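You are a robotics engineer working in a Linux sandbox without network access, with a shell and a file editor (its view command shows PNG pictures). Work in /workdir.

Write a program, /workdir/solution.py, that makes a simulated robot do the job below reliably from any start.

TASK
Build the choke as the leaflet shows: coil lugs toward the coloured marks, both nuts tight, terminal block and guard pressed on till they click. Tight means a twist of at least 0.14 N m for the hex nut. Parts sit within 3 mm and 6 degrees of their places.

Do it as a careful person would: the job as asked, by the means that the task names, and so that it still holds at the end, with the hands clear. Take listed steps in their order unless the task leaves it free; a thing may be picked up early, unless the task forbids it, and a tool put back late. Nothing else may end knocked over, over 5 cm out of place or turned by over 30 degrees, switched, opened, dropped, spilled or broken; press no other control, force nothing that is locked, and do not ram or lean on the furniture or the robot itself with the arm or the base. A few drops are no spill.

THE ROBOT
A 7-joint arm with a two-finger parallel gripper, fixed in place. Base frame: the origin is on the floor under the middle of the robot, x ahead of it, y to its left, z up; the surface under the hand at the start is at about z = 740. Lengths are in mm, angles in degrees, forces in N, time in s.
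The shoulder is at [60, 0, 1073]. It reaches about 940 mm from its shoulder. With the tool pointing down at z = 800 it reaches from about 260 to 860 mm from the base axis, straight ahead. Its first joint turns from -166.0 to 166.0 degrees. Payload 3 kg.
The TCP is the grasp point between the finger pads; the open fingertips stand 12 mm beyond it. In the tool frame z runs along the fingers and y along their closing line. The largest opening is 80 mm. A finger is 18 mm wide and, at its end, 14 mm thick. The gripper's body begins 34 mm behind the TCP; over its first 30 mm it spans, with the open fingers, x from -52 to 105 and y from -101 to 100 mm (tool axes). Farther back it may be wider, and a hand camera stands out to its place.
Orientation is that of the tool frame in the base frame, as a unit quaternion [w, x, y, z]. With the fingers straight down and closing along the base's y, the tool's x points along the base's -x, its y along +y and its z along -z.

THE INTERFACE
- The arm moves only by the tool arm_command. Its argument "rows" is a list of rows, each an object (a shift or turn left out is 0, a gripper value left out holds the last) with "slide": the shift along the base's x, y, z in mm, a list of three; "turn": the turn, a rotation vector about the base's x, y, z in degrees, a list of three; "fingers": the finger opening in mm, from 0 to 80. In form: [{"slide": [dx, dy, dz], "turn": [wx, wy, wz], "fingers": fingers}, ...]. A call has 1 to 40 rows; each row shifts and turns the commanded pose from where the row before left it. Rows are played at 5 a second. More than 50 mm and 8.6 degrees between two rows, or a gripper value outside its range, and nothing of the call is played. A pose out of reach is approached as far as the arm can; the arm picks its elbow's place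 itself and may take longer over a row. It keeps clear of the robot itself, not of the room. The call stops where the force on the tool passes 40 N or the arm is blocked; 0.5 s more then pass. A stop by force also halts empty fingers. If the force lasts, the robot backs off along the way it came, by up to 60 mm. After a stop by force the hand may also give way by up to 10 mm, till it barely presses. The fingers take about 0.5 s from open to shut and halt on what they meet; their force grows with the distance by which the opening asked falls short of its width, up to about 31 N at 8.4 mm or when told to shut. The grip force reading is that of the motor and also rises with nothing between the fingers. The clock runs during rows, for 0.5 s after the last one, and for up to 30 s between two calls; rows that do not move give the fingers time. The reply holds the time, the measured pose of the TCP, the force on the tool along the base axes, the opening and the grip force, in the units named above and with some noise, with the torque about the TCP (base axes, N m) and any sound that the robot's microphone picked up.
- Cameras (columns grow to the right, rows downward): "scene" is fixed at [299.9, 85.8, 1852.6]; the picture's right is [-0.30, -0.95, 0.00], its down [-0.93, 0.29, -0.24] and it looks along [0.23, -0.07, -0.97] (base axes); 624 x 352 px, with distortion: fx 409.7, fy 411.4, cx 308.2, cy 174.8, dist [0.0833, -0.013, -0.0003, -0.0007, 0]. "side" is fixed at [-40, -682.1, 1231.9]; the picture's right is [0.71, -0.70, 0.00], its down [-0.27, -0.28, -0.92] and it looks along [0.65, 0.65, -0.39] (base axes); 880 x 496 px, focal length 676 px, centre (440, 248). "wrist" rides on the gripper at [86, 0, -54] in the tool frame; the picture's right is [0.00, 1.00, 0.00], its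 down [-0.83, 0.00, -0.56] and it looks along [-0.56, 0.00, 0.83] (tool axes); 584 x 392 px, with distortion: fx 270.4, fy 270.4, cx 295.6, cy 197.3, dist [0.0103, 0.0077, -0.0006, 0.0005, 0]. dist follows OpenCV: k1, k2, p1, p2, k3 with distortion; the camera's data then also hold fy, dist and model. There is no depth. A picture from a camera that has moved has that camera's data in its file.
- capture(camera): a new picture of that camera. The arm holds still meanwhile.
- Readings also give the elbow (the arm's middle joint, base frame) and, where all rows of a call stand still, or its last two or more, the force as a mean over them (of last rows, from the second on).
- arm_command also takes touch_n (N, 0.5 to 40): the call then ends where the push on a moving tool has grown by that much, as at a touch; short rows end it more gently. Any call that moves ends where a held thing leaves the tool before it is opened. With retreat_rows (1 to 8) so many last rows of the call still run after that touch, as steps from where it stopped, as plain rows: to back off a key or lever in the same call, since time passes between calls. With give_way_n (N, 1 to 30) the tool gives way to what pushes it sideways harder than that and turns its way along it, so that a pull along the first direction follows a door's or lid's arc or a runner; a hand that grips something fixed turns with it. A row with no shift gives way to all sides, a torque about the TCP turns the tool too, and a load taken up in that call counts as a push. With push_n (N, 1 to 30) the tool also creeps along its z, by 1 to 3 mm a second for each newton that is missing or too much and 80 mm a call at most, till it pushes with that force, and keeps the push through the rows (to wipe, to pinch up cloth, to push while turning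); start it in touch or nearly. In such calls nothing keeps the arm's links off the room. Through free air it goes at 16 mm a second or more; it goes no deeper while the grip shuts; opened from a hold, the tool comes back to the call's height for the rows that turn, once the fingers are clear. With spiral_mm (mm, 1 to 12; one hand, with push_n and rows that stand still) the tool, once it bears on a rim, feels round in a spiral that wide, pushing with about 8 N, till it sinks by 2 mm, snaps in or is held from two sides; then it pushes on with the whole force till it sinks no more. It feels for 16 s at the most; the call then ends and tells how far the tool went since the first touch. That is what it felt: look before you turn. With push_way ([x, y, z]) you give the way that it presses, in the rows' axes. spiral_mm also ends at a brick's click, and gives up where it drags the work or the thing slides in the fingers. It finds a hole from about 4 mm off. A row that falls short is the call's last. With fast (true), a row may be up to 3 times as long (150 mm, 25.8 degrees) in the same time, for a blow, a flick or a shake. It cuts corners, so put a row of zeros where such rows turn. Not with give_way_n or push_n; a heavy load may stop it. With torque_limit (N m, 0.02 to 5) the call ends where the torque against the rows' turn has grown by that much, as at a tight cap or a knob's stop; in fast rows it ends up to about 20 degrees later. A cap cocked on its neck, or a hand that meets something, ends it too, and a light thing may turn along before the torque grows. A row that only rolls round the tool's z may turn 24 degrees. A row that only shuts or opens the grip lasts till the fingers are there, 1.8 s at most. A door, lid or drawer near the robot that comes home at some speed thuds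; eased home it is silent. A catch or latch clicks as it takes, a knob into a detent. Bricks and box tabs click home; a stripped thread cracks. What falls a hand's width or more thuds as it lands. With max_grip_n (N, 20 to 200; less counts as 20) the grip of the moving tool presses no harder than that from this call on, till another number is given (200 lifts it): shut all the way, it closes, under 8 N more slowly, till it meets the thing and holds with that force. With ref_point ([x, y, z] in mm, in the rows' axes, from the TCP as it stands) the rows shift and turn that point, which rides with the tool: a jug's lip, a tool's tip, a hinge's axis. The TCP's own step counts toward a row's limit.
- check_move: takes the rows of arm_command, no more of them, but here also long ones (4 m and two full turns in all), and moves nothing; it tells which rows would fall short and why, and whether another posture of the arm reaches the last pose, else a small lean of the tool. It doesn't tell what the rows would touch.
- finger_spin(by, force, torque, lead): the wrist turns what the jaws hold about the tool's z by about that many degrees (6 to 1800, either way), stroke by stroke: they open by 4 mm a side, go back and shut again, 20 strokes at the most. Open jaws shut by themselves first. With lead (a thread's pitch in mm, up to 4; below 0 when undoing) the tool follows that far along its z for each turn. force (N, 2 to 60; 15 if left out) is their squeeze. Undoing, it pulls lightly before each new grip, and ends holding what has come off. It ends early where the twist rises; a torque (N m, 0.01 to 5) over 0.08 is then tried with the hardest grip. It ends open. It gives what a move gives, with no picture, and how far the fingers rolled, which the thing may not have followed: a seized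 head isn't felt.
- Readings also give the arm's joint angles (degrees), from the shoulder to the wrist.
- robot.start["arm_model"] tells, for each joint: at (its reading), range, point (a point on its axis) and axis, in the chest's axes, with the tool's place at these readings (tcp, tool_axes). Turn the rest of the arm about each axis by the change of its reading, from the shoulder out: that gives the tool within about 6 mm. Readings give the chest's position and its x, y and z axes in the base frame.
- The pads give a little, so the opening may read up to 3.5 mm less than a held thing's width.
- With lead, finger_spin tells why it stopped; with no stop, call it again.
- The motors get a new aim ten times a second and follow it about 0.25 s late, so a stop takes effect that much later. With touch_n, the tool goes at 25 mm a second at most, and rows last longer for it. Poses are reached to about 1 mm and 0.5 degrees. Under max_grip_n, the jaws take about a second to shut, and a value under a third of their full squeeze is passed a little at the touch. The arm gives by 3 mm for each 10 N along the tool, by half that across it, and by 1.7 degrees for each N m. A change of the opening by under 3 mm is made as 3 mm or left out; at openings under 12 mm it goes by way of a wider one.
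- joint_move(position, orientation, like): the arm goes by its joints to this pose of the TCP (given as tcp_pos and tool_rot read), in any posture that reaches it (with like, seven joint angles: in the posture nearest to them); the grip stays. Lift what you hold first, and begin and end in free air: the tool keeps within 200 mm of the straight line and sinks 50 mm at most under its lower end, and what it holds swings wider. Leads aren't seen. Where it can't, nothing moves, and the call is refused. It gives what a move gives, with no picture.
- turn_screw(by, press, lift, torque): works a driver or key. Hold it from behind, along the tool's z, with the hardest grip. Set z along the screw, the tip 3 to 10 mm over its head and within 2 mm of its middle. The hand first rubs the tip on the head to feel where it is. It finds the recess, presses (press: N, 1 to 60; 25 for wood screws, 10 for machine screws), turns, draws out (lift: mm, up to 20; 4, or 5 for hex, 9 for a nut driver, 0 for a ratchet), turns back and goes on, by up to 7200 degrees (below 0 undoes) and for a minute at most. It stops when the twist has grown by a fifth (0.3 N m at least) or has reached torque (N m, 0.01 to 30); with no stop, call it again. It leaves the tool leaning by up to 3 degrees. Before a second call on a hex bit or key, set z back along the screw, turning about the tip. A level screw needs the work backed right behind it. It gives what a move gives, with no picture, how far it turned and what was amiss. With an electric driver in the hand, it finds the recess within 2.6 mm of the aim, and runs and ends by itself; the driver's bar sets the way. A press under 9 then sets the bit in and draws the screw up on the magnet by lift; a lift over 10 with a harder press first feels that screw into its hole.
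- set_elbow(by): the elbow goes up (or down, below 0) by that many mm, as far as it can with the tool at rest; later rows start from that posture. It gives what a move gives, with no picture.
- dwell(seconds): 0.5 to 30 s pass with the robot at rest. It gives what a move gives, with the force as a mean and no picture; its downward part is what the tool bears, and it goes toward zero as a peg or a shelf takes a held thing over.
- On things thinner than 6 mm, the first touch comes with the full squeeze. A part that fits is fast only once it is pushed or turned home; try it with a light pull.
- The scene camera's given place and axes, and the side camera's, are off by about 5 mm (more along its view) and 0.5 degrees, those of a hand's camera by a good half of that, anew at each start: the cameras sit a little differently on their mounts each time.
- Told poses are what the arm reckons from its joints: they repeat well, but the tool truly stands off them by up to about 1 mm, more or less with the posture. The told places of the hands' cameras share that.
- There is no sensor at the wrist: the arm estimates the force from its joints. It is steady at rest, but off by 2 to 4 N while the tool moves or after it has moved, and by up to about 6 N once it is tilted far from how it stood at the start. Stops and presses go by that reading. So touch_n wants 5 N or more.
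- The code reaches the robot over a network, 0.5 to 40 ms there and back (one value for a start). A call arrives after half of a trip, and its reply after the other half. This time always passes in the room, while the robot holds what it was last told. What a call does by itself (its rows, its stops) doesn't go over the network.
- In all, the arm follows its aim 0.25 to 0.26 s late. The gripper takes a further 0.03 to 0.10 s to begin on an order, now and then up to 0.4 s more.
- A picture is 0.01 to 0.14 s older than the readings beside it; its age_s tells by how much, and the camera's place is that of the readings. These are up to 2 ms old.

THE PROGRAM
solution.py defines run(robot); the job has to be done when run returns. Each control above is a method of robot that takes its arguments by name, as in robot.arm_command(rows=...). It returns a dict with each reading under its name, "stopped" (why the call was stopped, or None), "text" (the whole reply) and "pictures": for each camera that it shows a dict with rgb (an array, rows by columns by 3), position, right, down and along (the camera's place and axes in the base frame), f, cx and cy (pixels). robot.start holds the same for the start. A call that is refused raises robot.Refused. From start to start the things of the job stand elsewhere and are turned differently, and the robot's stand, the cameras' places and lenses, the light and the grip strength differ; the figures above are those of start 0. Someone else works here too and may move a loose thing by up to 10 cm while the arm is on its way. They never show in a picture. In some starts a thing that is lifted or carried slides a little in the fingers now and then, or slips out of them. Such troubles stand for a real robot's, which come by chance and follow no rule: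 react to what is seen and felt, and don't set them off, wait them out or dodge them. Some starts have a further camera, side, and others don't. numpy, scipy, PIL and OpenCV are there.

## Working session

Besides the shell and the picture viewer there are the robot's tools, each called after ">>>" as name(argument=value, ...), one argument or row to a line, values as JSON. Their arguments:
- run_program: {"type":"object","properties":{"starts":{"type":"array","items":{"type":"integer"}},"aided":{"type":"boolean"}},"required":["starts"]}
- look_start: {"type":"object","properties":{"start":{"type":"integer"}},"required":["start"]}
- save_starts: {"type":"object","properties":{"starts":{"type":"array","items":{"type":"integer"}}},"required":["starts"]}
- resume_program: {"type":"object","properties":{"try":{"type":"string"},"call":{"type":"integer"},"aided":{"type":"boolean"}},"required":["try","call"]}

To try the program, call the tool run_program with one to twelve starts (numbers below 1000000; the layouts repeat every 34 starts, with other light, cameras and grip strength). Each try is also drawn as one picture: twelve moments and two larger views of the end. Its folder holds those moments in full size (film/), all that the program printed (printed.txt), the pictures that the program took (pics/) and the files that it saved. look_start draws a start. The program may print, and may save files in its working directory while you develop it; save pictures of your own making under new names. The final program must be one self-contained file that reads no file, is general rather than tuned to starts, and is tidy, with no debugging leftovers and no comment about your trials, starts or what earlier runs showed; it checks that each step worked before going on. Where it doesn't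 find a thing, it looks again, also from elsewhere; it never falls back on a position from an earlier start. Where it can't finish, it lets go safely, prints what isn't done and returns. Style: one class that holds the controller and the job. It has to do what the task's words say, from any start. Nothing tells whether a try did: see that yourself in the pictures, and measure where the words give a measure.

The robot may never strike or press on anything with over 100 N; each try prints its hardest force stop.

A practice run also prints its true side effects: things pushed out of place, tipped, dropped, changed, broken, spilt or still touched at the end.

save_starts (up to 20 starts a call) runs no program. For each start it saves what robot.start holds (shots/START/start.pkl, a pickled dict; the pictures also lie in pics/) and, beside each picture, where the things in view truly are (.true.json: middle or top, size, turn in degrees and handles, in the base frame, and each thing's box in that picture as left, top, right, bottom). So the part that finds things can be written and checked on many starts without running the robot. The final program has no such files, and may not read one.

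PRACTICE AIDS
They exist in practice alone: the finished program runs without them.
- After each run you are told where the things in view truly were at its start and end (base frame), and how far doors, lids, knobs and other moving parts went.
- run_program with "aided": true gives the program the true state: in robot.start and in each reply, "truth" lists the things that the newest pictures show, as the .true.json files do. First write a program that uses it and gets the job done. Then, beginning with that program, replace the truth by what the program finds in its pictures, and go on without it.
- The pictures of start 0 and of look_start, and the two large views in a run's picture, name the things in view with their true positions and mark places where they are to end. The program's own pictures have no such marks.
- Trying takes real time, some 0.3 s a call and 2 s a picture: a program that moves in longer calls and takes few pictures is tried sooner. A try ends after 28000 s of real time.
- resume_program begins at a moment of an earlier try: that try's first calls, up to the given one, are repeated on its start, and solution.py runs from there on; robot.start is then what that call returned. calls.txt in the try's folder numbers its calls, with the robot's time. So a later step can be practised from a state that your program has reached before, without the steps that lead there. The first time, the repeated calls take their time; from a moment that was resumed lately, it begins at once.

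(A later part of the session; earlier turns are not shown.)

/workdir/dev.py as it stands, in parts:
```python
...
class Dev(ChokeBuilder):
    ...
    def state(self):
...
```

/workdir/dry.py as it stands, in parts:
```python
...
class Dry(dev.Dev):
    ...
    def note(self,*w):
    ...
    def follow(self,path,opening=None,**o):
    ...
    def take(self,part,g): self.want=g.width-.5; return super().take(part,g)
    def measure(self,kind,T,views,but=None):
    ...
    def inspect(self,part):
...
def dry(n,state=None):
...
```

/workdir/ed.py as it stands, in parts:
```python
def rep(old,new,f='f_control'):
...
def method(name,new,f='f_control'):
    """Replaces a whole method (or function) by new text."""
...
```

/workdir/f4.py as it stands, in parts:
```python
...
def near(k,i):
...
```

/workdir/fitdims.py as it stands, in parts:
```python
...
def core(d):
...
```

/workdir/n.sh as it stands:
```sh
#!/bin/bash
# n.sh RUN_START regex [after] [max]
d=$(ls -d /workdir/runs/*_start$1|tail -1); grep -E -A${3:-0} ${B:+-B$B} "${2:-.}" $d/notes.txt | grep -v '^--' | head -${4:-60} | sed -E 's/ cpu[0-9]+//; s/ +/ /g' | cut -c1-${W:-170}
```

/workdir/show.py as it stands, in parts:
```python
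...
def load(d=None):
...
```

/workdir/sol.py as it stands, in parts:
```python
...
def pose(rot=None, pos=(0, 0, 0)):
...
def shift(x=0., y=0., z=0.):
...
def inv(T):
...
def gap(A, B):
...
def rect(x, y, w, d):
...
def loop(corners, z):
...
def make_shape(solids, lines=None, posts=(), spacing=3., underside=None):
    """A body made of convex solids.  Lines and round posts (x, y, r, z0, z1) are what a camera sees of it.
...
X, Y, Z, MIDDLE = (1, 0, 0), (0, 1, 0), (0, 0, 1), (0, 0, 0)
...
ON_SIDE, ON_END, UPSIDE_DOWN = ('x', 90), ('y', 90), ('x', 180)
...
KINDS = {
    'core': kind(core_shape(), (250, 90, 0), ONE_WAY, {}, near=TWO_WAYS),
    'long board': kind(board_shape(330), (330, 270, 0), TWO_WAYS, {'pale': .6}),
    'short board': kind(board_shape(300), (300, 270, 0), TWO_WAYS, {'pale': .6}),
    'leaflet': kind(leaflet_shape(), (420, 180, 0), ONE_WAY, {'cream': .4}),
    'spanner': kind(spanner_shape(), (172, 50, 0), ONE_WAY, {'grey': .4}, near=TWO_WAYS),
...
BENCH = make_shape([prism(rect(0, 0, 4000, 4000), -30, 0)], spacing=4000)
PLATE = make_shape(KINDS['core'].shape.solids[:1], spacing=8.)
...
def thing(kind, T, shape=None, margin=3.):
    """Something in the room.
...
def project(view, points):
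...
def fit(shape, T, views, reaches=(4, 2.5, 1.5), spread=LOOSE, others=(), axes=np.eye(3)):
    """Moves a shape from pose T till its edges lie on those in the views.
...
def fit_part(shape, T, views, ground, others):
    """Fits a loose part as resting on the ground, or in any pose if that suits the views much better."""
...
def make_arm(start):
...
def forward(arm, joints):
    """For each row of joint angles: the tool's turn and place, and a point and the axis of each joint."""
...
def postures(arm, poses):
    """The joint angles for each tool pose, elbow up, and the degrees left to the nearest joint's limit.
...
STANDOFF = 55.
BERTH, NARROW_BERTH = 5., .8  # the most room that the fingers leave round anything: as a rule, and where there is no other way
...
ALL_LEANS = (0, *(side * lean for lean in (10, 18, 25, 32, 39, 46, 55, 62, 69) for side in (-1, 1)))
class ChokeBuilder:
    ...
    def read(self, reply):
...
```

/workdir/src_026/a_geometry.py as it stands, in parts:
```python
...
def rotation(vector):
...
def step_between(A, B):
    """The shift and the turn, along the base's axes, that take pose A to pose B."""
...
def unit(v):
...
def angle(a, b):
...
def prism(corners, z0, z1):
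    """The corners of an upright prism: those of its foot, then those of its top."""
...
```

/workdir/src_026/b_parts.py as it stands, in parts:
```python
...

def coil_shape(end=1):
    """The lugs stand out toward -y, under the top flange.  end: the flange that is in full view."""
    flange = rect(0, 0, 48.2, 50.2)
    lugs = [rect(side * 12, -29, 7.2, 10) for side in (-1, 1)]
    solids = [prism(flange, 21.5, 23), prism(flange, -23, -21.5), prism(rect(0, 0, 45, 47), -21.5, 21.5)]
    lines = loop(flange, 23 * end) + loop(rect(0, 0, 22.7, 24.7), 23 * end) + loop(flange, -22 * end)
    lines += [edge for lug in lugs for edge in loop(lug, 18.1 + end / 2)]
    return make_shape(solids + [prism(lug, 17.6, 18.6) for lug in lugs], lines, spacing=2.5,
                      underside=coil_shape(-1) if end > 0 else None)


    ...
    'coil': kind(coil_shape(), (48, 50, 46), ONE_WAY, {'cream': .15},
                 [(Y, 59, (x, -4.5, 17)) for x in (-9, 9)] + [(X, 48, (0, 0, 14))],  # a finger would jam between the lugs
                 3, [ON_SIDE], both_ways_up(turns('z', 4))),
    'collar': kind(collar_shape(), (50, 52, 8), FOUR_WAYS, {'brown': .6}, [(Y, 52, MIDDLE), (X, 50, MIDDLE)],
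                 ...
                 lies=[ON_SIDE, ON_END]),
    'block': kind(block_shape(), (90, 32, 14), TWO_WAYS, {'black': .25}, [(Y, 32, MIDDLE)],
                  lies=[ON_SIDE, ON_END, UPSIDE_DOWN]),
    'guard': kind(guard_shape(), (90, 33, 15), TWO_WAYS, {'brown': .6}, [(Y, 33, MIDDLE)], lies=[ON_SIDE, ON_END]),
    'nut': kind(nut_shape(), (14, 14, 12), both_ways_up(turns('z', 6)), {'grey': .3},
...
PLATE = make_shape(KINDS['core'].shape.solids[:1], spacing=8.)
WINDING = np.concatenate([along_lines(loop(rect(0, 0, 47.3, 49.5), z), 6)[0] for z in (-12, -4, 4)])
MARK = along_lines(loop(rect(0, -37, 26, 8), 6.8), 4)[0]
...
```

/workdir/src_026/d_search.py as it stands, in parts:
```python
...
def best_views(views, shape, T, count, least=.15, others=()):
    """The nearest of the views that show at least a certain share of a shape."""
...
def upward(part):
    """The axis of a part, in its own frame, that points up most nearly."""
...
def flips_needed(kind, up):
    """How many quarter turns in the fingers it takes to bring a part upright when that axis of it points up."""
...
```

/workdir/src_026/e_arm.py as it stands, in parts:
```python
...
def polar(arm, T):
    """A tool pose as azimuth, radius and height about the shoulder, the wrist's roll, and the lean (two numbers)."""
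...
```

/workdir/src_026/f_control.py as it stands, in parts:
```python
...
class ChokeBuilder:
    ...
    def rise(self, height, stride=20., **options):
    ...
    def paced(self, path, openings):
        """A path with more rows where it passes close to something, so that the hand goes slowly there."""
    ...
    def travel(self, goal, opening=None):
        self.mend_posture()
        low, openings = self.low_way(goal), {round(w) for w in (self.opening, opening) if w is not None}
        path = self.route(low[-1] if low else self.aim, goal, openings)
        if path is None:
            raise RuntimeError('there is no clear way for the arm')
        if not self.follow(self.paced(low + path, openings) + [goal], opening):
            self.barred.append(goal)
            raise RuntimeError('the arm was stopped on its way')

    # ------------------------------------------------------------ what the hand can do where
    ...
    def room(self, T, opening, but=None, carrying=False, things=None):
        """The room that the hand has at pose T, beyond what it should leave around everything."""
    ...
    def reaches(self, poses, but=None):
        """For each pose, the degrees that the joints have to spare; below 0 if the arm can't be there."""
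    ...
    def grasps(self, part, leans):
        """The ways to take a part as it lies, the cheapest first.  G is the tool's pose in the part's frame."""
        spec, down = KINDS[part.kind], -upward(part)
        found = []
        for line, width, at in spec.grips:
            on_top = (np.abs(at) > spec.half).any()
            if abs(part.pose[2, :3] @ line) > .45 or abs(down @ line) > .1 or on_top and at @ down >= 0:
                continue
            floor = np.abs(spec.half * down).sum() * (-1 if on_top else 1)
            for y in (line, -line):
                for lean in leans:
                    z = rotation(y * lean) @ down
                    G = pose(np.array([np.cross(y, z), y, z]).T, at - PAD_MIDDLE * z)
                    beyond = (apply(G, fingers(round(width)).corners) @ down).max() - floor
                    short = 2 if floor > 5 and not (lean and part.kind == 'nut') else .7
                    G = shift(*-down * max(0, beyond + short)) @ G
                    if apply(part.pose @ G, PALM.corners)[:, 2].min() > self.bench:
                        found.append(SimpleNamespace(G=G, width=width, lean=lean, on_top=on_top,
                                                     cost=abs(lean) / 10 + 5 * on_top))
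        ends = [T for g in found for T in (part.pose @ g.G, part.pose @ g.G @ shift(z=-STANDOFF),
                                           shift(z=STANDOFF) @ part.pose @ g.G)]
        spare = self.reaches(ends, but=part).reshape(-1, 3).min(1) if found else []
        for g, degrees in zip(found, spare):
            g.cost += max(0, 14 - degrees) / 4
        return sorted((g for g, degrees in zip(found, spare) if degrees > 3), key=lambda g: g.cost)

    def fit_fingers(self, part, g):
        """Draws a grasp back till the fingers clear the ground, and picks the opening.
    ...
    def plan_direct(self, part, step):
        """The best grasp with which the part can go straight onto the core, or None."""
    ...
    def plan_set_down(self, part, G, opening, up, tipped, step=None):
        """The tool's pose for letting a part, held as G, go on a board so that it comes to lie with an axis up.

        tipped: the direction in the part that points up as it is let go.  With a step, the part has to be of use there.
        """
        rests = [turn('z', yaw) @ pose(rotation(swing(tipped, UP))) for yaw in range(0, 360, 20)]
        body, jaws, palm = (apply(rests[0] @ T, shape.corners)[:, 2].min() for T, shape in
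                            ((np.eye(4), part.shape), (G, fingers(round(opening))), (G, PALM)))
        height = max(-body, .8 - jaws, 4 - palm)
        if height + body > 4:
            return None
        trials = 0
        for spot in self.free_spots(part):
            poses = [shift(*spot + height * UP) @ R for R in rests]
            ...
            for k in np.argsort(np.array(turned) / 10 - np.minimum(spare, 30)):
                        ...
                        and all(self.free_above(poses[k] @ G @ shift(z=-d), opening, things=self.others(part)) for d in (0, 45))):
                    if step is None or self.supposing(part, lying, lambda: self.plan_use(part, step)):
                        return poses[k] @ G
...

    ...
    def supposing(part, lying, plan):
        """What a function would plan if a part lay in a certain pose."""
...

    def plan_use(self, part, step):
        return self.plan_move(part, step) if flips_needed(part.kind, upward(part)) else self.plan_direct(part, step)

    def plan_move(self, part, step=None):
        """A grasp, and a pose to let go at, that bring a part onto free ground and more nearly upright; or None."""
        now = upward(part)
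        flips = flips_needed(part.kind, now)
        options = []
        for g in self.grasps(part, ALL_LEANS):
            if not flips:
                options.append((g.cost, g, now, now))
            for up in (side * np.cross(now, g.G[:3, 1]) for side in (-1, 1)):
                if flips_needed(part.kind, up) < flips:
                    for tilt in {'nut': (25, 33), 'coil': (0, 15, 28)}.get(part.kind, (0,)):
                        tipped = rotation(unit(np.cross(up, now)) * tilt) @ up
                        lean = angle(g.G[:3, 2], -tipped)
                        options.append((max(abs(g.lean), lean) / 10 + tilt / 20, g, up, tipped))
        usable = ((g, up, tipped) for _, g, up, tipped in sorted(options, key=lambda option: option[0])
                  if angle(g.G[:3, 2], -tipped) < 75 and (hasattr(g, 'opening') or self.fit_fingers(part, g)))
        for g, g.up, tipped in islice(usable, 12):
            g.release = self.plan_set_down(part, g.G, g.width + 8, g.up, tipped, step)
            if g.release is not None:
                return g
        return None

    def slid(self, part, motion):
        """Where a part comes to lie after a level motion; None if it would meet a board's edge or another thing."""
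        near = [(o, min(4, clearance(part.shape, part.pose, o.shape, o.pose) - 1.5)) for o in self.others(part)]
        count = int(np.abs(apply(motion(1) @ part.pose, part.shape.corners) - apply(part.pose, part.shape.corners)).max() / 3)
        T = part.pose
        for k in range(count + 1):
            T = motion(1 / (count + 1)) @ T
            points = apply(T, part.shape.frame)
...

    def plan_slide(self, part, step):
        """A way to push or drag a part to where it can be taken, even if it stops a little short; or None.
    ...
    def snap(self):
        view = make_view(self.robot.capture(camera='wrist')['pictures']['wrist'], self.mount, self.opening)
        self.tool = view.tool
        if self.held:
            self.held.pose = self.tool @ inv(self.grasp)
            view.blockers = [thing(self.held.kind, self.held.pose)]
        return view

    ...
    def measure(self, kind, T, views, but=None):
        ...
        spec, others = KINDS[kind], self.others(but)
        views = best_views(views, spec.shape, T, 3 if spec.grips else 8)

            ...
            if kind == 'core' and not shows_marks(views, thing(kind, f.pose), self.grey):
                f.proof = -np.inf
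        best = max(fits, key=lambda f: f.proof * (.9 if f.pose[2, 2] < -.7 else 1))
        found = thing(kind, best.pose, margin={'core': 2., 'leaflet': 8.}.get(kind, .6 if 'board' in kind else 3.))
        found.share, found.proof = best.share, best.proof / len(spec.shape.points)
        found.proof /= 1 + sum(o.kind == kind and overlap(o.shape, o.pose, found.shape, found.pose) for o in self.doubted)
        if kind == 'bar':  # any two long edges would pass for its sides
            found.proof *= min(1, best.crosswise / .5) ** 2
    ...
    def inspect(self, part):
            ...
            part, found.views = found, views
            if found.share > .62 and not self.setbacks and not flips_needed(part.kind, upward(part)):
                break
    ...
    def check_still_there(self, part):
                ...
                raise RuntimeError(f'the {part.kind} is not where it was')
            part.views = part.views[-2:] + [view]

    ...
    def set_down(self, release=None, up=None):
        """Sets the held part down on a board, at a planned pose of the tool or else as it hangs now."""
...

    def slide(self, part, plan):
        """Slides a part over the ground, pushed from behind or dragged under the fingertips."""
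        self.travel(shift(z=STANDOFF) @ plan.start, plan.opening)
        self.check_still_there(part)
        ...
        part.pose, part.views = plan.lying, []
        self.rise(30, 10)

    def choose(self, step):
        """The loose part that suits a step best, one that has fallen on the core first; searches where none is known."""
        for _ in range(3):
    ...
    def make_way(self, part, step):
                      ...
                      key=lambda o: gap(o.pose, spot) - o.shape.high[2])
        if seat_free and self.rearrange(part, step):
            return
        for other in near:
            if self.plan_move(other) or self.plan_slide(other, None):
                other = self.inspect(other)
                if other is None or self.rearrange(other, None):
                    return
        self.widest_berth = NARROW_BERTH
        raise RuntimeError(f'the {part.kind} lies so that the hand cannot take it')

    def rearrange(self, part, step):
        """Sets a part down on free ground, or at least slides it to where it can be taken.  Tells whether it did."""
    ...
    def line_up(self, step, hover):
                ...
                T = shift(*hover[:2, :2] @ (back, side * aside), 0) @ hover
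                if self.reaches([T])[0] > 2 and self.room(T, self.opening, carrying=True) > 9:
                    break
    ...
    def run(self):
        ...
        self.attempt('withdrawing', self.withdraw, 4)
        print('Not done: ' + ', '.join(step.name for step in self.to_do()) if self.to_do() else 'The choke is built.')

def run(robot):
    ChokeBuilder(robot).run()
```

```bash
cd /workdir && export OMP_NUM_THREADS=1 OPENBLAS_NUM_THREADS=1 && cat > x.py <<'E'
import glob,re,pickle
from sol import *
np.set_printoptions(suppress=True,precision=1,linewidth=200)
arm=make_arm(pickle.load(open('shots/0/start.pkl','rb'))); print(arm.range.T)
seen=set()
for f in sorted(glob.glob('runs/02*/notes.txt')):
    for l in open(f):
        m=re.search(r'stop None \[(.*?)\] \((.*?)\) \[(.*?)\]',l)
        if m:
            q=np.array(m[3].split(),float); F=np.array(m[2].split(),float)
            if np.linalg.norm(F)>9: continue
            R,p=forward(arm,q[None])[:2]; j,s=postures(arm,[pose(R[0],p[0])])
            key=(f,tuple((q/15).round()))
            if key not in seen: print(f[5:17],q,'->',j[0],s); seen.add(key)
Q=[]
for f in sorted(glob.glob('runs/02[1-6]*/log.pkl')):
    L=pickle.load(open(f,'rb')); j,s=postures(arm,[v.tool for v,_ in L]); Q+=list(j[:,3])
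print(np.sort(Q)[-40:],len(Q))
E
python x.py
```

```text
[[-164.  -99. -164.    6. -164.  -33. -209.]
 [ 164.   99.  164.  174.  164.  179.  119.]]
022_start21/ [ 46. -17. -15. 174. -79.  19. -60.] -> [ 29.5 -16.7   2.5 174.6 -74.6  14.4 -62.5] [3.4]
022_start21/ [ 56. -19. -26. 174. -80.  23. -60.] -> [ 29.2 -17.6   2.4 175.  -72.3  14.9 -64.2] [3.]
022_start29/ [  1.  16.   9. 144. -11.  22. -70.] -> [ 11.4  15.7  -0.3 144.2  -4.1  21.6 -75. ] [19.6]
022_start31/ [-26.  51.  -2.  90.   6.  19.  -7.] -> [-28.2  51.    0.3  90.1   1.7  18.9  -4.2] [16.9]
023_start13/ [24. 64.  1. 77. -3.  8.  1.] -> [25.  64.   0.1 77.   0.2  8.  -1.2] [6.]
023_start13/ [ 22.  67.   7.  29.  -7.  84. -40.] -> [ 24.1  66.8  -0.   29.2  -0.5  83.8 -41.3] [1.2]
023_start56/ [56. 65.  7. 72. -8. 19. -2.] -> [61.1 64.7  0.8 72.1  4.6 18.9 -9.4] [16.9]
024_start36/ [  8.  42. 109. 160. -54.  51.  50.] -> [125.5 -17.6   0.  164.2   0.5  33.2  11.6] [13.8]
024_start37/ [ 15.  51.  15.  95.  -6.  18. -24.] -> [ 27.1  49.6   2.9  94.5  18.2  19.  -40. ] [17.]
024_start44/ [ 55.  23.   0. 116.  -0.  42. -30.] -> [ 55.  23.   0. 116.  -0.  42. -30.] [40.]
024_start44/ [ 55.  27.   5. 117.  -4.  36. -25.] -> [ 60.   26.9  -0.  117.   -0.1  35.9 -27.6] [33.9]
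024_start47/ [22. 64.  3. 77. -8.  8.  4.] -> [24.7 63.9  0.3 77.1  0.9  7.8 -2.3] [5.8]
024_start47/ [ 90.  -3.  27. 130.   1.  75.  -1.] -> [117.2  -2.7  -0.  130.   -0.2  75.    0.1] [46.8]
026_start54/ [-11.  -1.  -1. 164.  -0.  17.   0.] -> [-12.   -1.    0.  164.    0.1  17.   -0. ] [14.]
026_start54/ [ -7.  -1.  -5. 165.  -1.  16.   1.] -> [-11.9  -1.   -0.  165.   -0.7  16.    0.8] [13.]
026_start54/ [ -8.  -4.  -2. 162.   1.  22.  72.] -> [ -9.9  -4.    0.  162.    1.4  22.   71.7] [16.]
026_start54/ [  2.  -2. -14. 166.  -2.  16.   1.] -> [-11.5  -1.9  -0.  166.   -0.2  16.   -0.2] [12.]
026_start54/ [ -7.  -3.  -7. 161.  -2.  22. -70.] -> [-13.8  -3.   -0.  161.   -1.   22.  -70.7] [17.]
026_start54/ [-27.  -3.  16. 167.   4.  17.  -3.] -> [-11.8  -2.9   0.  167.    1.1  17.   -1. ] [11.]
026_start54/ [ -4.  -5. -11. 164.  -3.  22. -40.] -> [-14.3  -4.9  -0.  164.   -0.4  22.  -41.8] [14.]
026_start55/ [ 49. -17. -19. 174. -82.  20. -57.] -> [ 28.5 -16.4   2.5 174.6 -77.3  14.4 -59.3] [3.4]
026_start55/ [ 55. -18. -25. 174. -81.  22. -59.] -> [ 29.  -16.8   2.5 174.9 -74.3  14.5 -62.5] [3.1]
026_start57/ [ -40.   14.    1.  155.  158.   21. -173.] -> [ -41.    14.     1.9  155.   158.2   20.9 -173.4] [5.8]
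026_start58/ [ 91. -20. -42. 174. -67.  32. -38.] -> [ 52.7 -16.4   0.8 176.3 -49.9  21.3 -48.9] [1.7]
026_start58/ [ 95. -22. -50. 174. -63.  31. -13.] -> [ 52.1 -16.6   0.7 177.4 -35.8  18.9 -30.8] [0.6]
026_start58/ [  3. -36.  78. 174.  73.  30. -31.] -> [ 49.6 -16.7   1.1 180.  -18.9  10.3  27.7] [-2.]
026_start58/ [ 93. -22. -48. 174. -64.  30. -53.] -> [ 51.5 -17.1   0.8 177.3 -37.7  18.1 -70.2] [0.7]
026_start58/ [ 94. -23. -49. 174. -65.  32. -53.] -> [ 51.5 -17.5   0.7 177.3 -38.9  19.2 -70. ] [0.7]
026_start59/ [ 17.  32.   5. 127.  -6.  21. -99.] -> [  22.7   31.9    0.1  127.1    1.2   20.9 -104.1] [18.9]
026_start61/ [  78.   81.   35.   26.  -36.   79. -187.] -> [  86.9   75.5   -0.1   31.4   -0.7   74.4 -193. ] [3.4]
026_start61/ [  86.   77.    5.   30.   -6.   75. -192.] -> [  87.6   76.9   -0.1   30.1   -0.9   74.9 -193.1] [2.1]
026_start61/ [  23.    2.   20.  136.   -1.   42. -188.] -> [  43.     1.9    0.   136.     0.    42.  -188.7] [20.3]
026_start64/ [ 35.  41.  16.  98. -15.  43.   9.] -> [49.3 39.6  0.  98.3  0.3 41.9 -0.2] [39.9]
026_start64/ [ 72.  35. -22. 106.  20.  43.  58.] -> [ 51.4  32.6   0.1 106.6   1.6  41.   69.6] [39.]
[170.5 170.5 170.6 170.6 170.7 170.9 170.9 170.9 171.1 171.1 171.2 171.2 171.3 171.3 171.3 171.3 171.4 171.7 171.7 171.7 171.8 171.8 171.8 172.  172.  174.4 174.7 175.7 175.9 175.9 175.9 175.9 175.9
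 175.9 176.  176.  176.  176.3 176.7 177. ] 10691
```

```bash
cd /workdir && export OMP_NUM_THREADS=1 OPENBLAS_NUM_THREADS=1 && sed -n '/^def fit_part/,/^def sight_lines/p' src/d_search.py && sed -n '/^def outline/,$p' src/a_geometry.py && cat > x.py <<'E'
import glob,re,pickle
from sol import *
from show import load
# collect coil close-up cases: (views, pose, others, tag, grip reading that followed)
cases=[]
for d in sorted(glob.glob('runs/02[2-6]*')):
    try: N=open(d+'/notes.txt').read().split('\n'); L=load(d)
    except Exception: continue
    run=[]
    for k,l in enumerate(N):
        w=l.split()
        if len(w)>5 and w[4]=='inspect' and w[5]=='coil': run.append(int(w[2][1:]))
        elif run and len(w)>4 and w[4]!='posture':
            if run[-1]+1<len(L):
                v=L[run[-1]][0]; C=[t for t in L[run[-1]+1][1] if t[0]=='coil']
                if C:
                    T=min(C,key=lambda t:np.linalg.norm(project(v,t[1][None,:3,3])[0]-v.centre))[1]
                    g=next((x.split()[5] for x in N[k:k+6] if ' grip ' in x),None)
                    cases.append(([L[i][0] for i in run[-3:]],T,[(t[0],t[1]) for t in L[run[-1]+1][1] if t[1] is not T and 'board' not in t[0]],f'{d[5:]}:{run}',g,[(t[0],t[1]) for t in L[run[-1]+1][1] if 'board' in t[0]]))
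            run=[]
pickle.dump(cases,open('v/coils.pkl','wb')); print(len(cases), sum(c[1][2,2]>.9 for c in cases), sum(len(c[0])==3 for c in cases))
E
python x.py; ls -la v/coils.pkl
```

```text
def fit_part(shape, T, views, ground, others):
    """Fits a loose part as resting on the ground, or in any pose if that suits the views much better."""
    free = fit(shape, T, views, (6, 4, 2.5, 1.5), LOOSE, others)
    points = apply(free.pose, shape.frame)
    sunk = (ground_level(ground, points, 3) - points[:, 2]).max() > 3
    free.proof -= (.45 if sunk else .2) * abs(free.proof)
    fits = [free]
    for start in (T, free.pose):
        for reaches in ((6, 4), (2.5, 1.5)):
            found = fit(shape, lay_down(shape, start, ground), views, reaches, RESTING, others)
            start = found.pose
        fits.append(found)
        if found.share > .7:
            break
    return max(fits, key=lambda f: f.proof)


def sight_lines(spec):
def outline(shape, eye):
    """The points and directions of a shape's edges, with the sides of its posts as seen from the eye."""
    shape = shape.underside if shape.underside and eye[2] < 0 else shape
    points, directions = [shape.points], [shape.directions]
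    for x, y, r, z0, z1 in shape.posts:
        toward = eye[:2] - (x, y)
        half = np.arccos(min(r / (np.linalg.norm(toward) + 1e-9), 1))
        z = np.linspace(z0, z1, max(3, int((z1 - z0) / 3)))
        for a in np.arctan2(toward[1], toward[0]) + np.array([-half, half]):
            points.append(np.c_[np.full(len(z), x + r * np.cos(a)), np.full(len(z), y + r * np.sin(a)), z])
            directions.append(np.tile(UP, (len(z), 1)))
    return np.concatenate(points), np.concatenate(directions)


247 195 94
-rw-r--r-- 1 agent agent 302011244 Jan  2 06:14 v/coils.pkl
```

```bash
cd /workdir && export OMP_NUM_THREADS=1 OPENBLAS_NUM_THREADS=1 && cat > y.py <<'E'
import pickle,sys
from sol import *
np.set_printoptions(suppress=True,precision=0,linewidth=200)
C=pickle.load(open('v/coils.pkl','rb'))
sh=KINDS['coil'].shape; near=KINDS['coil'].near
lugs=[rect(side * 12, -29.5, 7.2, 9) for side in (-1, 1)]
LUGS=make_shape(sh.solids,[e for lug in lugs for e in loop(lug,18.1)],spacing=1.5)
def one(c):
    views,T,O,tag,g,B=c; others=[thing(k,P) for k,P in O]; core=[o for o in others if o.kind=='core'][0]
    ground=[thing('bench',shift(z=740),BENCH),thing('plate',core.pose,PLATE)]+[thing(k,P) for k,P in B]
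    out=[]
    for vs in [views]+([[v] for v in views] if len(views)>1 else []):
        first=fit_part(sh,T,vs,ground,others); F=[first]+[fit_part(sh,first.pose@N,vs,ground,others) for N in near[1:]]
        out.append((np.array([f.proof for f in F]),np.array([fit(LUGS,f.pose,vs,(2,),(.2,)*6,others).proof for f in F]),np.array([f.pose[2,2] for f in F])))
    return tag,g,out
from multiprocessing import Pool
sel=[c for i,c in enumerate(C) if len(c[0])>1 or i%2==0]
R=Pool(2).map(one,sel); pickle.dump(R,open('v/coilres.pkl','wb'))
E
time python y.py; cat > x.py <<'E'
import pickle,numpy as np
np.set_printoptions(suppress=True,precision=0,linewidth=200)
R=pickle.load(open('v/coilres.pkl','rb'))
for tag,g,out in R:
    P,Lg,z=out[0]; key=P*np.where(z<-.7,.9,1); new=P+2*Lg
    m=new[0]-new[1:].max()
    if (m<8 or key.argmax()) and ('start54' not in tag or int(tag.split('[')[1].split(',')[0].strip(']'))<70): print(tag[:30],g,'z%.0f'%z[0],(P-P.max()).astype(int),Lg.astype(int),key.argmax(),new.argmax())
print(len(R))
E
python x.py
```

```text
022_start23:[44] 58.70 z1 [  0 -19  -4 -18  -4 -19  -2 -16] [ 0 -5 -5 -4 -5 -6  0  0] 0 0
024_start37:[51] 48.00 z1 [  0 -51  -4 -52  -8 -52   0 -50] [ 0 -6 -4 -6 -5 -7  0 -2] 0 0
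024_start38:[64] 58.80 z1 [  0 -40  -1 -33  -6 -42  -1 -40] [ 2 -4 -2 -1 -2 -5  0  0] 0 0
024_start44:[79, 80, 81] None z-0 [ -2 -66 -45 -66 -45 -66   0 -67] [35 -6  0 -3  0 -4  6 -4] 6 0
024_start47:[37] 48.00 z1 [  0 -15   0 -19  -9 -18  -2 -12] [ 0  0  8 -4 -5 -5  0  0] 0 2
024_start51:[48] 58.60 z1 [  0 -16   0 -14   0 -16  -5 -14] [-2 -5  0 -4  0 -6 -5  0] 2 4
026_start54:[43, 44, 45] 49.30 z1 [ -10 -131  -14 -142    0 -137   -9 -136] [ -6 -13 -10  -9  17   0  -5 -11] 0 4
026_start58:[84, 85, 86] None z-0 [  0  -5 -13 -74 -15 -74 -13 -20] [ 8 10 -2  0 -4  0 -6  3] 0 0
026_start58:[90, 91, 92] None z-0 [  0 -14 -65  -2 -65 -12  -3 -12] [10 -3  0  8  0 -7  9 -4] 0 0
026_start63:[70, 71, 72] 49.90 z1 [  -9 -189  -12 -180  -19 -152    0 -179] [ -4 -18 -13 -10 -11  -6  13 -11] 0 6
026_start63:[74, 75, 76] 49.90 z1 [ -12 -173  -16 -184    0 -171  -26 -146] [-11 -10  -6 -17  15 -10 -12  -4] 0 4
026_start63:[78, 79, 80] 49.90 z1 [ -14 -175  -14 -184    0 -177  -24 -144] [-12  -6  -7 -18  15 -11 -11  -4] 2 4
026_start63:[82, 83, 84] None z1 [ -13 -163  -13 -168  -23 -159    0 -162] [ -8 -16 -14  -9 -11  -5  14 -11] 0 6
026_start63:[89, 90, 91] 49.90 z1 [ -10 -144  -13 -145    0 -143  -19 -139] [-15 -14  -8 -15  13 -13 -10  -6] 0 4
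026_start63:[93, 94, 95] 49.90 z1 [ -15 -176  -16 -160    0 -165  -25 -151] [-15 -13 -10 -14  16 -12 -11  -6] 0 4
026_start64:[60, 61, 62] None z1 [-3 -3  0 -3 -3 -3 -3 -3] [ 0  0 -1  0  0  0  0  0] 2 0
026_start64:[77, 78, 79] None z-0 [ -1 -12 -88   0 -88   0 -24 -10] [ 8 -6  0  0  0  0  6  6] 5 0
175
real	1m25.435s
user	2m28.293s
sys	0m1.281s
```

```bash
cd /workdir && for s in 62 64; do W=170 ./n.sh $s 'DROP block' 22 24 | grep -v 'posture\|settle\|in hand'; done; ./n.sh 64 'inspect coil|DROP coil' 0 30
```

```text
1078 c671 v168 DROP block [ -30. 51. 162. 0. -0. -180.]
1080 c672 v168 heard thud
1080 c672 v168 SETBACK the block slipped out of the fingers
1081 c673 v168 STEP terminal block
1094 c679 v171 fallen block (([-30. 70. 16. 90. -3. -3.] 0.56 0.60) ([-30. 70. 16. 90. -3. -3.] 0.56 0.60))
1128 c681 v172 inspect block None [-0. 0.22 -0.24 0.12 0.06 0.08] 0.50 ((-0.00 0.18) (-0.00 0.18) (-0.01 0.13))
1133 c683 v173 inspect block None [-0.05 -0.35 0.13 0.06 0.03 -0.03] 0.52 ((-0.00 0.37) (-0.00 0.37) (-0.00 0.13))
1140 c685 v174 inspect block None [ 0.04 0.03 0.03 -0.1 -0.01 0.06] 0.56 ((-0.00 0.55) (-0.00 0.55))
1140 c685 v174 direct None
1140 c685 v174 move block None
1140 c685 v174 move block None
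1140 c685 v174 push block None
1140 c685 v174 SETBACK the block lies so that the hand cannot take it
1148 c688 v174 STEP terminal block
1151 c691 v175 inspect block None [ 0.37 0.3 0.05 -0.11 -0.02 -0.03] 0.70 ((0.00 0.18) (0.00 0.18))
1159 c693 v176 inspect block None [-0.02 0.1 -0.09 0.07 -0.06 -0.05] 0.57 ((-0.00 0.35) (-0.00 0.35))
1164 c695 v177 inspect block None [-0.2 -0.16 0.12 0.02 0.05 0.07] 0.54 ((-0.00 0.50) (-0.00 0.50))
1164 c695 v177 direct None
1164 c695 v177 move block None
1164 c695 v177 move block None
1164 c695 v177 push block None
1164 c695 v177 SETBACK the block lies so that the hand cannot take it
1400 c768 v203 DROP block [126. -25. 161. 0. -0. 88.]
1401 c769 v203 heard thud
1401 c769 v203 SETBACK the block slipped out of the fingers
1402 c770 v203 STEP terminal block
1413 c776 v206 fallen block (([239. -5. 24. 90. -3. -3.] 0.60 0.66))
1448 c779 v207 inspect block None [-0.05 -0.47 -0.52 0.04 -0.06 -0. ] 0.66 ((0.00 0.21))
1452 c781 v208 inspect block None [ 0.05 -0.05 -0.06 0.15 0.09 0.03] 0.64 ((0.00 0.48))
1456 c783 v209 gone guard [640.45 181.27 755.24]
1456 c783 v209 inspect block None [-0.01 -0.01 0.05 0.09 -0.05 0.05] 0.62 ((-0.00 0.71))
1471 c789 v212 found guard None [652.67 172.34 755.34 -0.33 0.01 123.97] 0.80 1.10
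1471 c789 v212 direct None
1471 c789 v212 move block None
1471 c789 v212 move block None
1471 c789 v212 push block None
1486 c792 v213 inspect guard None [ 0.37 -0.01 0.4 0.09 -0.04 -0.03] 0.86 ((1.00 0.35) (1.00 0.27) (1.00 0.24))
1489 c794 v214 inspect guard None [-0.37 -0.05 -0.07 -0.17 -0.08 -0.03] 0.82 ((1.00 0.59) (1.00 0.44))
1492 c796 v215 inspect guard None [-0.02 0.04 0. 0.05 -0.1 0.03] 0.78 ((1.00 0.92) (1.00 0.60))
1492 c796 v215 move guard None
1492 c796 v215 move guard None
1492 c796 v215 push guard (False [ 40.19 -59.74 -0.29 -0.07 0.13 0. ] [ 22.02 600.93 761.98 11.91 0. -0. ])
1512 c804 v217 inspect block None [-0.26 -0.12 0.17 -0.46 -0.09 -0.07] 0.68 ((0.01 0.22) (0.01 0.22))
192 c116 v37 inspect coil yellow [-0.25 0.87 0.74 0.3 0.63 -0.18] 0.73 ((0.99 0.37) (0.99 0.30))
243 c147 v44 inspect coil green [-0.46 -0.21 0.62 0.06 0.58 0.06] 0.92 ((1.00 0.48) (1.00 0.48) (-0.11 0.21))
300 c175 v51 inspect coil red [ 0.43 -1.08 0.51 -0.56 0.12 0.17] 0.92 ((1.00 0.53) (1.00 0.53) (0.37 0.14))
319 c184 v53 DROP coil [ 40. 21. 178. 0. 1. -13.]
392 c201 v60 inspect coil None [10.47 0.05 -0.29 -0.98 -0.74 -0.13] 0.59 ((0.22 0.24) (0.22 0.21))
396 c203 v61 inspect coil None [-3.46 -0.89 -0.02 -0.04 -0.1 -0.05] 0.40 ((0.22 0.20) (-0.99 0.11))
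406 c205 v62 inspect coil None [-0.48 -0.38 0.03 -0.03 0.05 -0.69] 0.32 ((0.22 0.10))
507 c239 v77 inspect coil red [ 5.5 -1.15 -1.27 120.97 121.23 11.75] 0.58 ((0.20 0.23) (0.21 0.20))
511 c241 v78 inspect coil red [ -0.74 -3.49 -1.57 1.47 18.63 -178.64] 0.63 ((-0.01 0.49))
516 c243 v79 inspect coil red [-0.35 0.35 -0.14 -0.24 0.19 0.29] 0.63 ((-0.01 0.81))
543 c251 v81 inspect coil red [-1.58 0.13 2.25 0.19 5.27 -0.09] 0.39 ((0.00 0.11))
549 c253 v82 inspect coil red [ 5.56 1.16 0.46 -125.5 125.11 -4.56] 0.59 ((-0.00 0.56))
554 c255 v83 inspect coil red [ 0.03 0.19 0.02 0.04 -0. -0.12] 0.62 ((-0.00 0.88))
588 c268 v85 inspect coil red [ 1.07 -2.22 -3.04 0.59 0.27 -0.09] 0.80 ((0.00 0.41) (-0.01 0.14))
596 c270 v86 inspect coil red [-1.27 -0.35 0.39 0.44 -0.33 -0.05] 0.71 ((-0.00 0.73))
606 c273 v87 inspect coil red [ 0.03 -0.12 0.14 -0.05 0.11 0.09] 0.66 ((0.00 0.98))
636 c287 v89 inspect coil red [13.52 0.15 0.06 0.03 0.44 -0.47] 0.75 ((1.00 0.37) (-0.35 0.17) (-1.00 0.13))
643 c289 v90 inspect coil red [ 0.35 0.08 0.27 0.14 -0.52 -0.05] 0.77 ((1.00 0.80) (1.00 0.80))
648 c291 v91 inspect coil red [-0.05 0.04 0.07 0.02 -0.05 -0.06] 0.78 ((1.00 1.23) (1.00 1.23))
675 c307 v96 DROP coil [ 63. 0. 115. -0. -0. -0.]
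```

```bash
cd /workdir && for s in 52 61; do echo == $s; B=6 W=150 ./n.sh $s 'missed the collar' 0 16 | grep -v 'posture'; done; echo == 57;  B=3 W=190 ./n.sh 57 'passed its limit' 2 16; echo == 59; B=4 W=170 ./n.sh 59 'beside the bar' 0 18; echo == 60; B=6 W=150 ./n.sh 60 'caught' 0 18;  echo == 55 64; for s in 55 64; do B=3 W=170 ./n.sh $s 'stopped on its way' 0 12; done
```

```text
== 52
523 c284 v87 seated [ 0.13 -0.21 0.01 0.27 -1.15 -0.08] 0.62 0.62
523 c284 v87 STEP upper collar at the red mark
528 c286 v88 inspect collar None [ 0.08 -0.34 0.25 -0.5 -0.02 0. ] 0.63 ((0.99 0.20) (0.99 0.20))
528 c286 v88 direct (52 0 66 0.00)
531 c288 v89 before grasp [ 0.6 -0.01 -0.37 0.34 0.08 -0.05] 0.60
536 c292 v89 grip 0.00 30.30
536 c292 v89 SETBACK the fingers missed the collar
== 61
51 c35 v15 STEP lower collar at the yellow mark
72 c37 v16 inspect collar None [-0.09 0.1 -1. -0.16 0.2 -0.04] 0.80 ((1.00 0.40) (1.00 0.40))
72 c37 v16 direct (52 10 66 3.97)
78 c40 v17 before grasp [ 0.16 -0.22 -0.31 -0.14 -0.14 -0.06] 0.76
83 c44 v17 grip 0.00 28.80
83 c44 v17 SETBACK the fingers missed the collar
== 57
620 c337 v104 inspect yoke None [-0.02 -0.17 -0.21 -0.13 0.06 -0.03] 0.77 ((1.00 1.08) (1.00 1.08) (0.02 0.44))
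620 c337 v104 direct (24 18 38 1.92)
628 c339 v105 before grasp [-0.06 0.04 0.18 -0.25 -0.04 0.02] 0.72
632 c343 v105 stop stopped in row 1: passed its limit at 60 N (the readings are from after the stop) [ 320. -242.1 754.7] (1.00 0.60 0.00) [-56. 20. 16. 153. 78. 12. 29.]
634 c344 v105 grip 24.20 39.10
636 c346 v106 in hand [-0.3 -0.11 0.47 0.16 0.87 -0.01] 0.62
696 c385 v118 direct None
696 c385 v118 move nut (13 -10 27 [0. 0. 1.] [-75.79 572.44 762.13 175.79 0.73 9.97])
706 c387 v119 before grasp [ 0.12 -0.02 -0.06 0.03 0.04 2.69] 0.70
710 c390 v119 stop stopped in row 4: passed its limit at 40 N (the readings are from after the stop) [ 204.8 -331.2 754.1] (0.10 0.60 0.50) [ -70. 19. 2. 154. -10. 17. -183.]
711 c391 v119 grip 12.50 38.70
730 c399 v120 inspect nut None [-0.1 0.41 0.23 -0.01 -0.03 59.27] 0.81 ((1.00 0.38) (1.00 0.38) (0.01 0.19))
== 59
732 c408 v123 posture [ 38. 44. -36. 94. 31. 52. -18.] [ 8. 37. 0. 95. -0. 48. 0.] [ 0.28 -0.53 0.03 -0.23 -0.02 0. ] None
735 c410 v124 before grasp [ 0.04 0.05 0.16 0.03 0.01 -0.01] 0.84
739 c413 v124 stop stopped in row 3: changed by as much as was asked [775.4 102. 760.2] (1.20 1.80 1.50) [ 4. 56. 6. 80. -7. 45. -35.]
741 c415 v124 stop stopped in row 3: changed by as much as was asked [774.6 102. 760.1] (1.40 0.70 2.90) [ 3. 56. 6. 80. -7. 45. -35.]
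742 c416 v124 SETBACK the fingers met something beside the bar
760 c425 v127 move bar (24 -18 38 [0. 0. 1.] [ 72.87 552.73 763.11 127.13 14.35 10.87])
765 c427 v128 before grasp [ 0.07 0.12 -0.09 -0.14 -0.02 0.02] 0.80
768 c430 v128 stop stopped in row 3: changed by as much as was asked [773.5 100.2 762.2] (1.00 1.40 -0.70) [ -7. 53. 16. 94. 1. 22. -47.]
770 c432 v128 stop stopped in row 3: changed by as much as was asked [772.4 100.5 762.4] (1.10 2.60 -0.10) [ -8. 52. 16. 94. 1. 22. -47.]
771 c433 v128 SETBACK the fingers met something beside the bar
789 c442 v131 move bar (24 18 38 [0. 0. 1.] [ 72.96 553.09 763.14 7.04 -2.21 17.86])
794 c444 v132 before grasp [ 0.23 -0.3 -0.45 -0.32 -0.06 0.02] 0.79
797 c447 v132 stop stopped in row 3: changed by as much as was asked [777.3 104.8 762.3] (0.70 2.10 0.70) [ 9. 67. 4. 55. -15. 73. -30.]
799 c449 v132 stop stopped in row 3: changed by as much as was asked [777.5 104.5 762.1] (2.30 1.10 2.60) [ 9. 67. 4. 55. -15. 73. -30.]
800 c450 v132 SETBACK the fingers met something beside the bar
== 60
207 c124 v42 in hand [-0.04 -0.02 -0.02 0.02 -0.04 -0.11] 0.75
208 c125 v42 settle [-0.48 1.15 0.18 -0.2 0.1 0.05]
210 c126 v42 settle [ 0.22 -0.45 -0.52 -0.2 0.1 0.05]
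211 c127 v42 settle [-0.28 -0.15 0.38 0.09 -0.29 0.06]
212 c128 v42 stop stopped in row 3: changed by as much as was asked [584.3 74.9 874.9] (1.10 0.30 -3.50) [ -2. 17. 6. 127. 26. 44. -115.]
212 c128 v42 insert yellow coil [ 0.58 0.15 54.02 -0.09 0.29 -0.06] lift 11.76 (1.10 0.30 -3.50)
212 c128 v42 SETBACK the coil caught on its way down
== 55 64
119 c66 v24 grip 50.90 40.20
120 c68 v25 in hand [ 0.22 0.13 -0.15 0.07 -0.5 0.02] 0.63
122 c69 v25 stop None [302.4 183.2 872.5] (-0.40 0.40 1.80) [ 49. -17. -19. 174. -82. 20. -57.]
122 c69 v25 SETBACK the arm was stopped on its way
564 c256 v83 posture [ 23. 41. 29. 98. -25. 48. -57.] [ 46. 36. 2. 99. -2. 45. -70.] [ 0.04 0.85 0.09 -0.06 -0.1 0.05] None
572 c260 v84 stop stopped in row 11: changed by as much as was asked [501.7 514. 800.6] (1.30 1.30 -0.20) [ 58. 44. -10. 96. 10. 41. -6.]
579 c263 v84 stop None [465.5 495.6 853.6] (0.70 0.20 -1.50) [ 72. 35. -22. 106. 20. 43. 58.]
579 c263 v84 SETBACK the arm was stopped on its way
```

```bash
cd /workdir && cat > x.py <<'E'
from ed import *
B='b_parts'
rep('''def coil_shape(end=1):
    """The lugs stand out toward -y, under the top flange.  end: the flange that is in full view."""
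    flange = rect(0, 0, 48.2, 50.2)
    lugs = [rect(side * 12, -29, 7.2, 10) for side in (-1, 1)]
    solids = [prism(flange, 21.5, 23), prism(flange, -23, -21.5), prism(rect(0, 0, 45, 47), -21.5, 21.5)]
    lines = loop(flange, 23 * end) + loop(rect(0, 0, 22.7, 24.7), 23 * end) + loop(flange, -22 * end)
    lines += [edge for lug in lugs for edge in loop(lug, 18.1 + end / 2)]
    return make_shape(solids + [prism(lug, 17.6, 18.6) for lug in lugs], lines, spacing=2.5,
                      underside=coil_shape(-1) if end > 0 else None)
''','''def coil_shape(end=1, lugs_only=False):
    """The lugs stand out toward -y, under the top flange.  end: the flange that is in full view."""
    flange = rect(0, 0, 48.2, 50.2)
    lugs = [rect(side * 12, -29, 7.2, 10) for side in (-1, 1)]
    solids = [prism(flange, 21.5, 23), prism(flange, -23, -21.5), prism(rect(0, 0, 45, 47), -21.5, 21.5)]
    solids += [prism(lug, 17.6, 18.6) for lug in lugs]
    if lugs_only:
        return make_shape(solids, [edge for lug in lugs for edge in loop(lug, 18.1)], spacing=1.5)
    lines = loop(flange, 23 * end) + loop(rect(0, 0, 22.7, 24.7), 23 * end) + loop(flange, -22 * end)
    lines += [edge for lug in lugs for edge in loop(lug, 18.1 + end / 2)]
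    return make_shape(solids, lines, spacing=2.5, underside=coil_shape(-1) if end > 0 else None)
''',B)
rep('''                 [(Y, 59, (x, -4.5, 17)) for x in (-9, 9)] + [(X, 48, (0, 0, 14))],  # a finger would jam between the lugs
''','''                 [(Y, 59, (x, -4.5, 17)) for x in (-9, 9)]  # off the middle, where a finger would jam between the lugs
                 + [(X, 48, (0, 0, 14)), (X, 48, (0, 0, -14)), (Y, 50, (0, 0, -14))],
''',B)
rep('''{'black': .25}, [(Y, 32, MIDDLE)],
                  lies''','''{'black': .25},
                  [(Y, 32, MIDDLE)] + [(Z, 24, (x, 0, 5)) for x in (-13.5, 13.5)], lies''',B)
rep('''{'brown': .6}, [(Y, 33, MIDDLE)], lies=[ON_SIDE, ON_END]),''','''{'brown': .6}, [(Y, 33, MIDDLE), (Z, 15, MIDDLE)],
                  lies=[ON_SIDE, ON_END]),''',B)
rep('''WINDING = ''','''LUGS = coil_shape(lugs_only=True)
WINDING = ''',B)
rep('''                f.proof = -np.inf
        best = max(fits, key=lambda f: f.proof * (.9 if f.pose[2, 2] < -.7 else 1))
''','''                f.proof = -np.inf
            if kind == 'coil':  # only the lugs tell how it lies, and upside down is the less likely
                f.proof += 2 * fit(LUGS, f.pose, views, (2,), [.2] * 6, others).proof - 8 * (f.pose[2, 2] < -.7)
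        best, *rivals = sorted(fits, key=lambda f: -f.proof)
''')
rep('''        found.share, found.proof = best.share, best.proof / len(spec.shape.points)
''','''        found.share, found.proof = best.share, best.proof / len(spec.shape.points)
        found.clear = all(best.proof > f.proof + 14 for f in rivals)
''')
rep("views = best_views(views, spec.shape, T, 3 if spec.grips else 8)","views = best_views(views, spec.shape, T, 4 if kind == 'coil' else 3 if spec.grips else 8)")
rep("part.views = part.views[-2:] + [view]","part.views = part.views[-3:] + [view]")
rep("if found.share > .62 and not self.setbacks and","if found.share > .62 and found.clear and not self.setbacks and")
rep('''        self.tool = view.tool
        if self.held:''','''        self.tool = view.tool
        if np.linalg.norm(step_between(self.aim, self.tool)) > 2.2:
            self.note('resync', step_between(self.aim, self.tool))
            self.aim = self.tool
        if self.held:''')
rep('''        self.rise(30, 10)
''','''        self.rise(30, 10)
        self.aim = self.tool
''')
rep('''        if path is None:
            raise RuntimeError('there is no clear way for the arm')
        if not self.follow(self.paced(low + path, openings) + [goal], opening):
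            self.barred.append(goal)
            raise RuntimeError('the arm was stopped on its way')
''','''        if path is None or not self.follow(self.paced(low + path, openings) + [goal], opening):
            self.barred.append(goal)
            raise RuntimeError('the arm was stopped on its way' if path else 'there is no clear way for the arm')
''')
rep('''        ends = [T for g in found for T in (part.pose @ g.G, part.pose @ g.G @ shift(z=-STANDOFF),
                                           shift(z=STANDOFF) @ part.pose @ g.G)]
        spare = self.reaches(ends, but=part).reshape(-1, 3).min(1) if found else []
''','''        stations = [shift(z=up) @ part.pose @ g.G @ shift(z=-back) for g in found
                    for up, back in ((0, 0), (STANDOFF, 0), (0, STANDOFF), (STANDOFF, STANDOFF))]
        spare = self.reaches(stations, but=part).reshape(len(found), -1).min(1) if found else []
''')
rep("if self.reaches([T])[0] > 2 and self.room(T, self.opening, carrying=True) > 9:","if self.reaches([T])[0] > 4 and self.room(T, self.opening, carrying=True) > 9:")
method('plan_use','''
    def plan_use(self, part, step):
        return self.plan_flip(part, step) if flips_needed(part.kind, upward(part)) else self.plan_direct(part, step)
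''')
method('plan_move','''
    def plan_move(self, part, step=None):
        """A grasp, and a pose to let go at, that bring a part onto free ground, more nearly upright if it can be."""
        now = upward(part)
        return (step and flips_needed(part.kind, now) and self.plan_flip(part, step)
                or self.first_that_works(part, step, [(g, now, now) for g in self.grasps(part, ALL_LEANS)]))

    def plan_flip(self, part, step):
        """A grasp, and a pose to let go at, that tip a part by a quarter turn toward upright; or None."""
        now, options = upward(part), []
        for g in self.grasps(part, ALL_LEANS):
            for up in (side * np.cross(now, g.G[:3, 1]) for side in (-1, 1)):
                if flips_needed(part.kind, up) < flips_needed(part.kind, now):
                    for tilt in {'nut': (25, 33), 'coil': (0, 15, 28)}.get(part.kind, (0,)):
                        tipped = rotation(unit(np.cross(up, now)) * tilt) @ up
                        lean = angle(g.G[:3, 2], -tipped)
                        if lean < 75:
                            options.append((g.cost + max(0, lean - abs(g.lean)) / 10 + tilt / 20, g, up, tipped))
        return self.first_that_works(part, step, [option[1:] for option in sorted(options, key=lambda o: o[0])])

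    def first_that_works(self, part, step, options):
        """options: (a grasp, the part's axis that is to end up, its direction that is up as it is let go)."""
        usable = (option for option in options if hasattr(option[0], 'opening') or self.fit_fingers(part, option[0]))
        for g, g.up, tipped in islice(usable, 12):
            g.release = self.plan_set_down(part, g.G, g.width + 8, g.up, tipped, step)
            if g.release is not None:
                return g
        return None
''')
rep('''        if seat_free and self.rearrange(part, step):
            return
        for other in near:
            if self.plan_move(other) or self.plan_slide(other, None):
                other = self.inspect(other)
                if other is None or self.rearrange(other, None):
                    return
        self.widest_berth = NARROW_BERTH
        raise RuntimeError(f'the {part.kind} lies so that the hand cannot take it')
''','''        in_the_way = (o for o in near if self.supposing(o, shift(z=-500) @ o.pose, lambda: self.plan_move(part, step)))
        if not (seat_free and (self.carry(part, step) or any(map(self.clear_away, in_the_way)) or self.slide(part, step))
                or any(map(self.clear_away, near))):
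            self.widest_berth = NARROW_BERTH
            raise RuntimeError(f'the {part.kind} lies so that the hand cannot take it')

    def clear_away(self, part):
        """Moves a part that is in the way.  Tells whether it is no longer where it was."""
        if self.plan_move(part) or self.plan_slide(part):
            part = self.inspect(part)
            return part is None or self.carry(part) or self.slide(part)
        return False
''')
method('rearrange','')
rep("def plan_slide(self, part, step):","def plan_slide(self, part, step=None):")
rep('''    def slide(self, part, plan):
        """Slides a part over the ground, pushed from behind or dragged under the fingertips."""
''','''    def carry(self, part, step=None):
        """Takes a part and sets it down on free ground, more nearly upright if it can be.  Tells whether it did."""
        for _ in range(2):
            g = self.plan_move(part, step)
            self.note('move', part.kind, g and (g.width, g.lean, g.opening, g.up, polar(self.arm, g.release)))
            if g is None:
                break
            if self.take(part, g):
                self.set_down(g.release @ inv(g.G) @ self.grasp, g.up)
                return True
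        return False

    def slide(self, part, step=None):
        """Slides a part to where it can be taken, pushed or dragged under the fingertips.  Tells whether it did."""
        plan = self.plan_slide(part, step)
        self.note('push', part.kind, plan and (plan.dragged, step_between(part.pose, plan.lying), polar(self.arm, plan.start)))
        if plan is None:
            return False
''')
rep('''        self.rise(30, 10)
        self.aim = self.tool
''','''        self.rise(30, 10)
        self.aim = self.tool
        return True
''')
rep('''else 'The choke is built.')

def run''','''else 'The choke is built.')


def run''')
E
python x.py && python mk.py && cat mk.py && cat > y.py <<'E'
from dry import *
import pickle
def after(d,i):
    from rp import at
    o=at(d,i); S=list(pickle.load(open(f'runs/{d}/states.pkl','rb')).values())
    for t in o.things:
        if t.kind=='coil' and not t.seated:
            t.colour=o.measure('coil',t.pose,[v for v in o.V[:i+1] if gap(v.camera,t.pose)<500][-40:],but=t).colour
    o.done=set(o.built); return o.state()
if __name__=='__main__':
  for d,i in (('026_start54',50),('026_start58',87),('026_start62',175),('026_start64',210)):
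    s=after(d,i); print([(t['kind'],t['colour']) for t in s['things'] if t['kind']=='coil'])
    b,txt=dry(d,s); print(txt); print('\n'.join(l for l in b.lines if not l.startswith(('STEP','direct ('))))
E
export OMP_NUM_THREADS=1 OPENBLAS_NUM_THREADS=1; python y.py
```

```text
import glob,re
s=''.join(open(f).read() for f in sorted(glob.glob('/workdir/src/*.py')))
open('/workdir/sol.py','w').write(s)
open('/workdir/final.py','w').write(''.join(l for l in s.splitlines(True) if not re.match(r'\s*self\.note',l)))
compile(open('/workdir/final.py').read(),'final','exec')
Still running in the background as job /tmp/bash_jobs.1000/ed227aba2cd2 (pid 11288).
```

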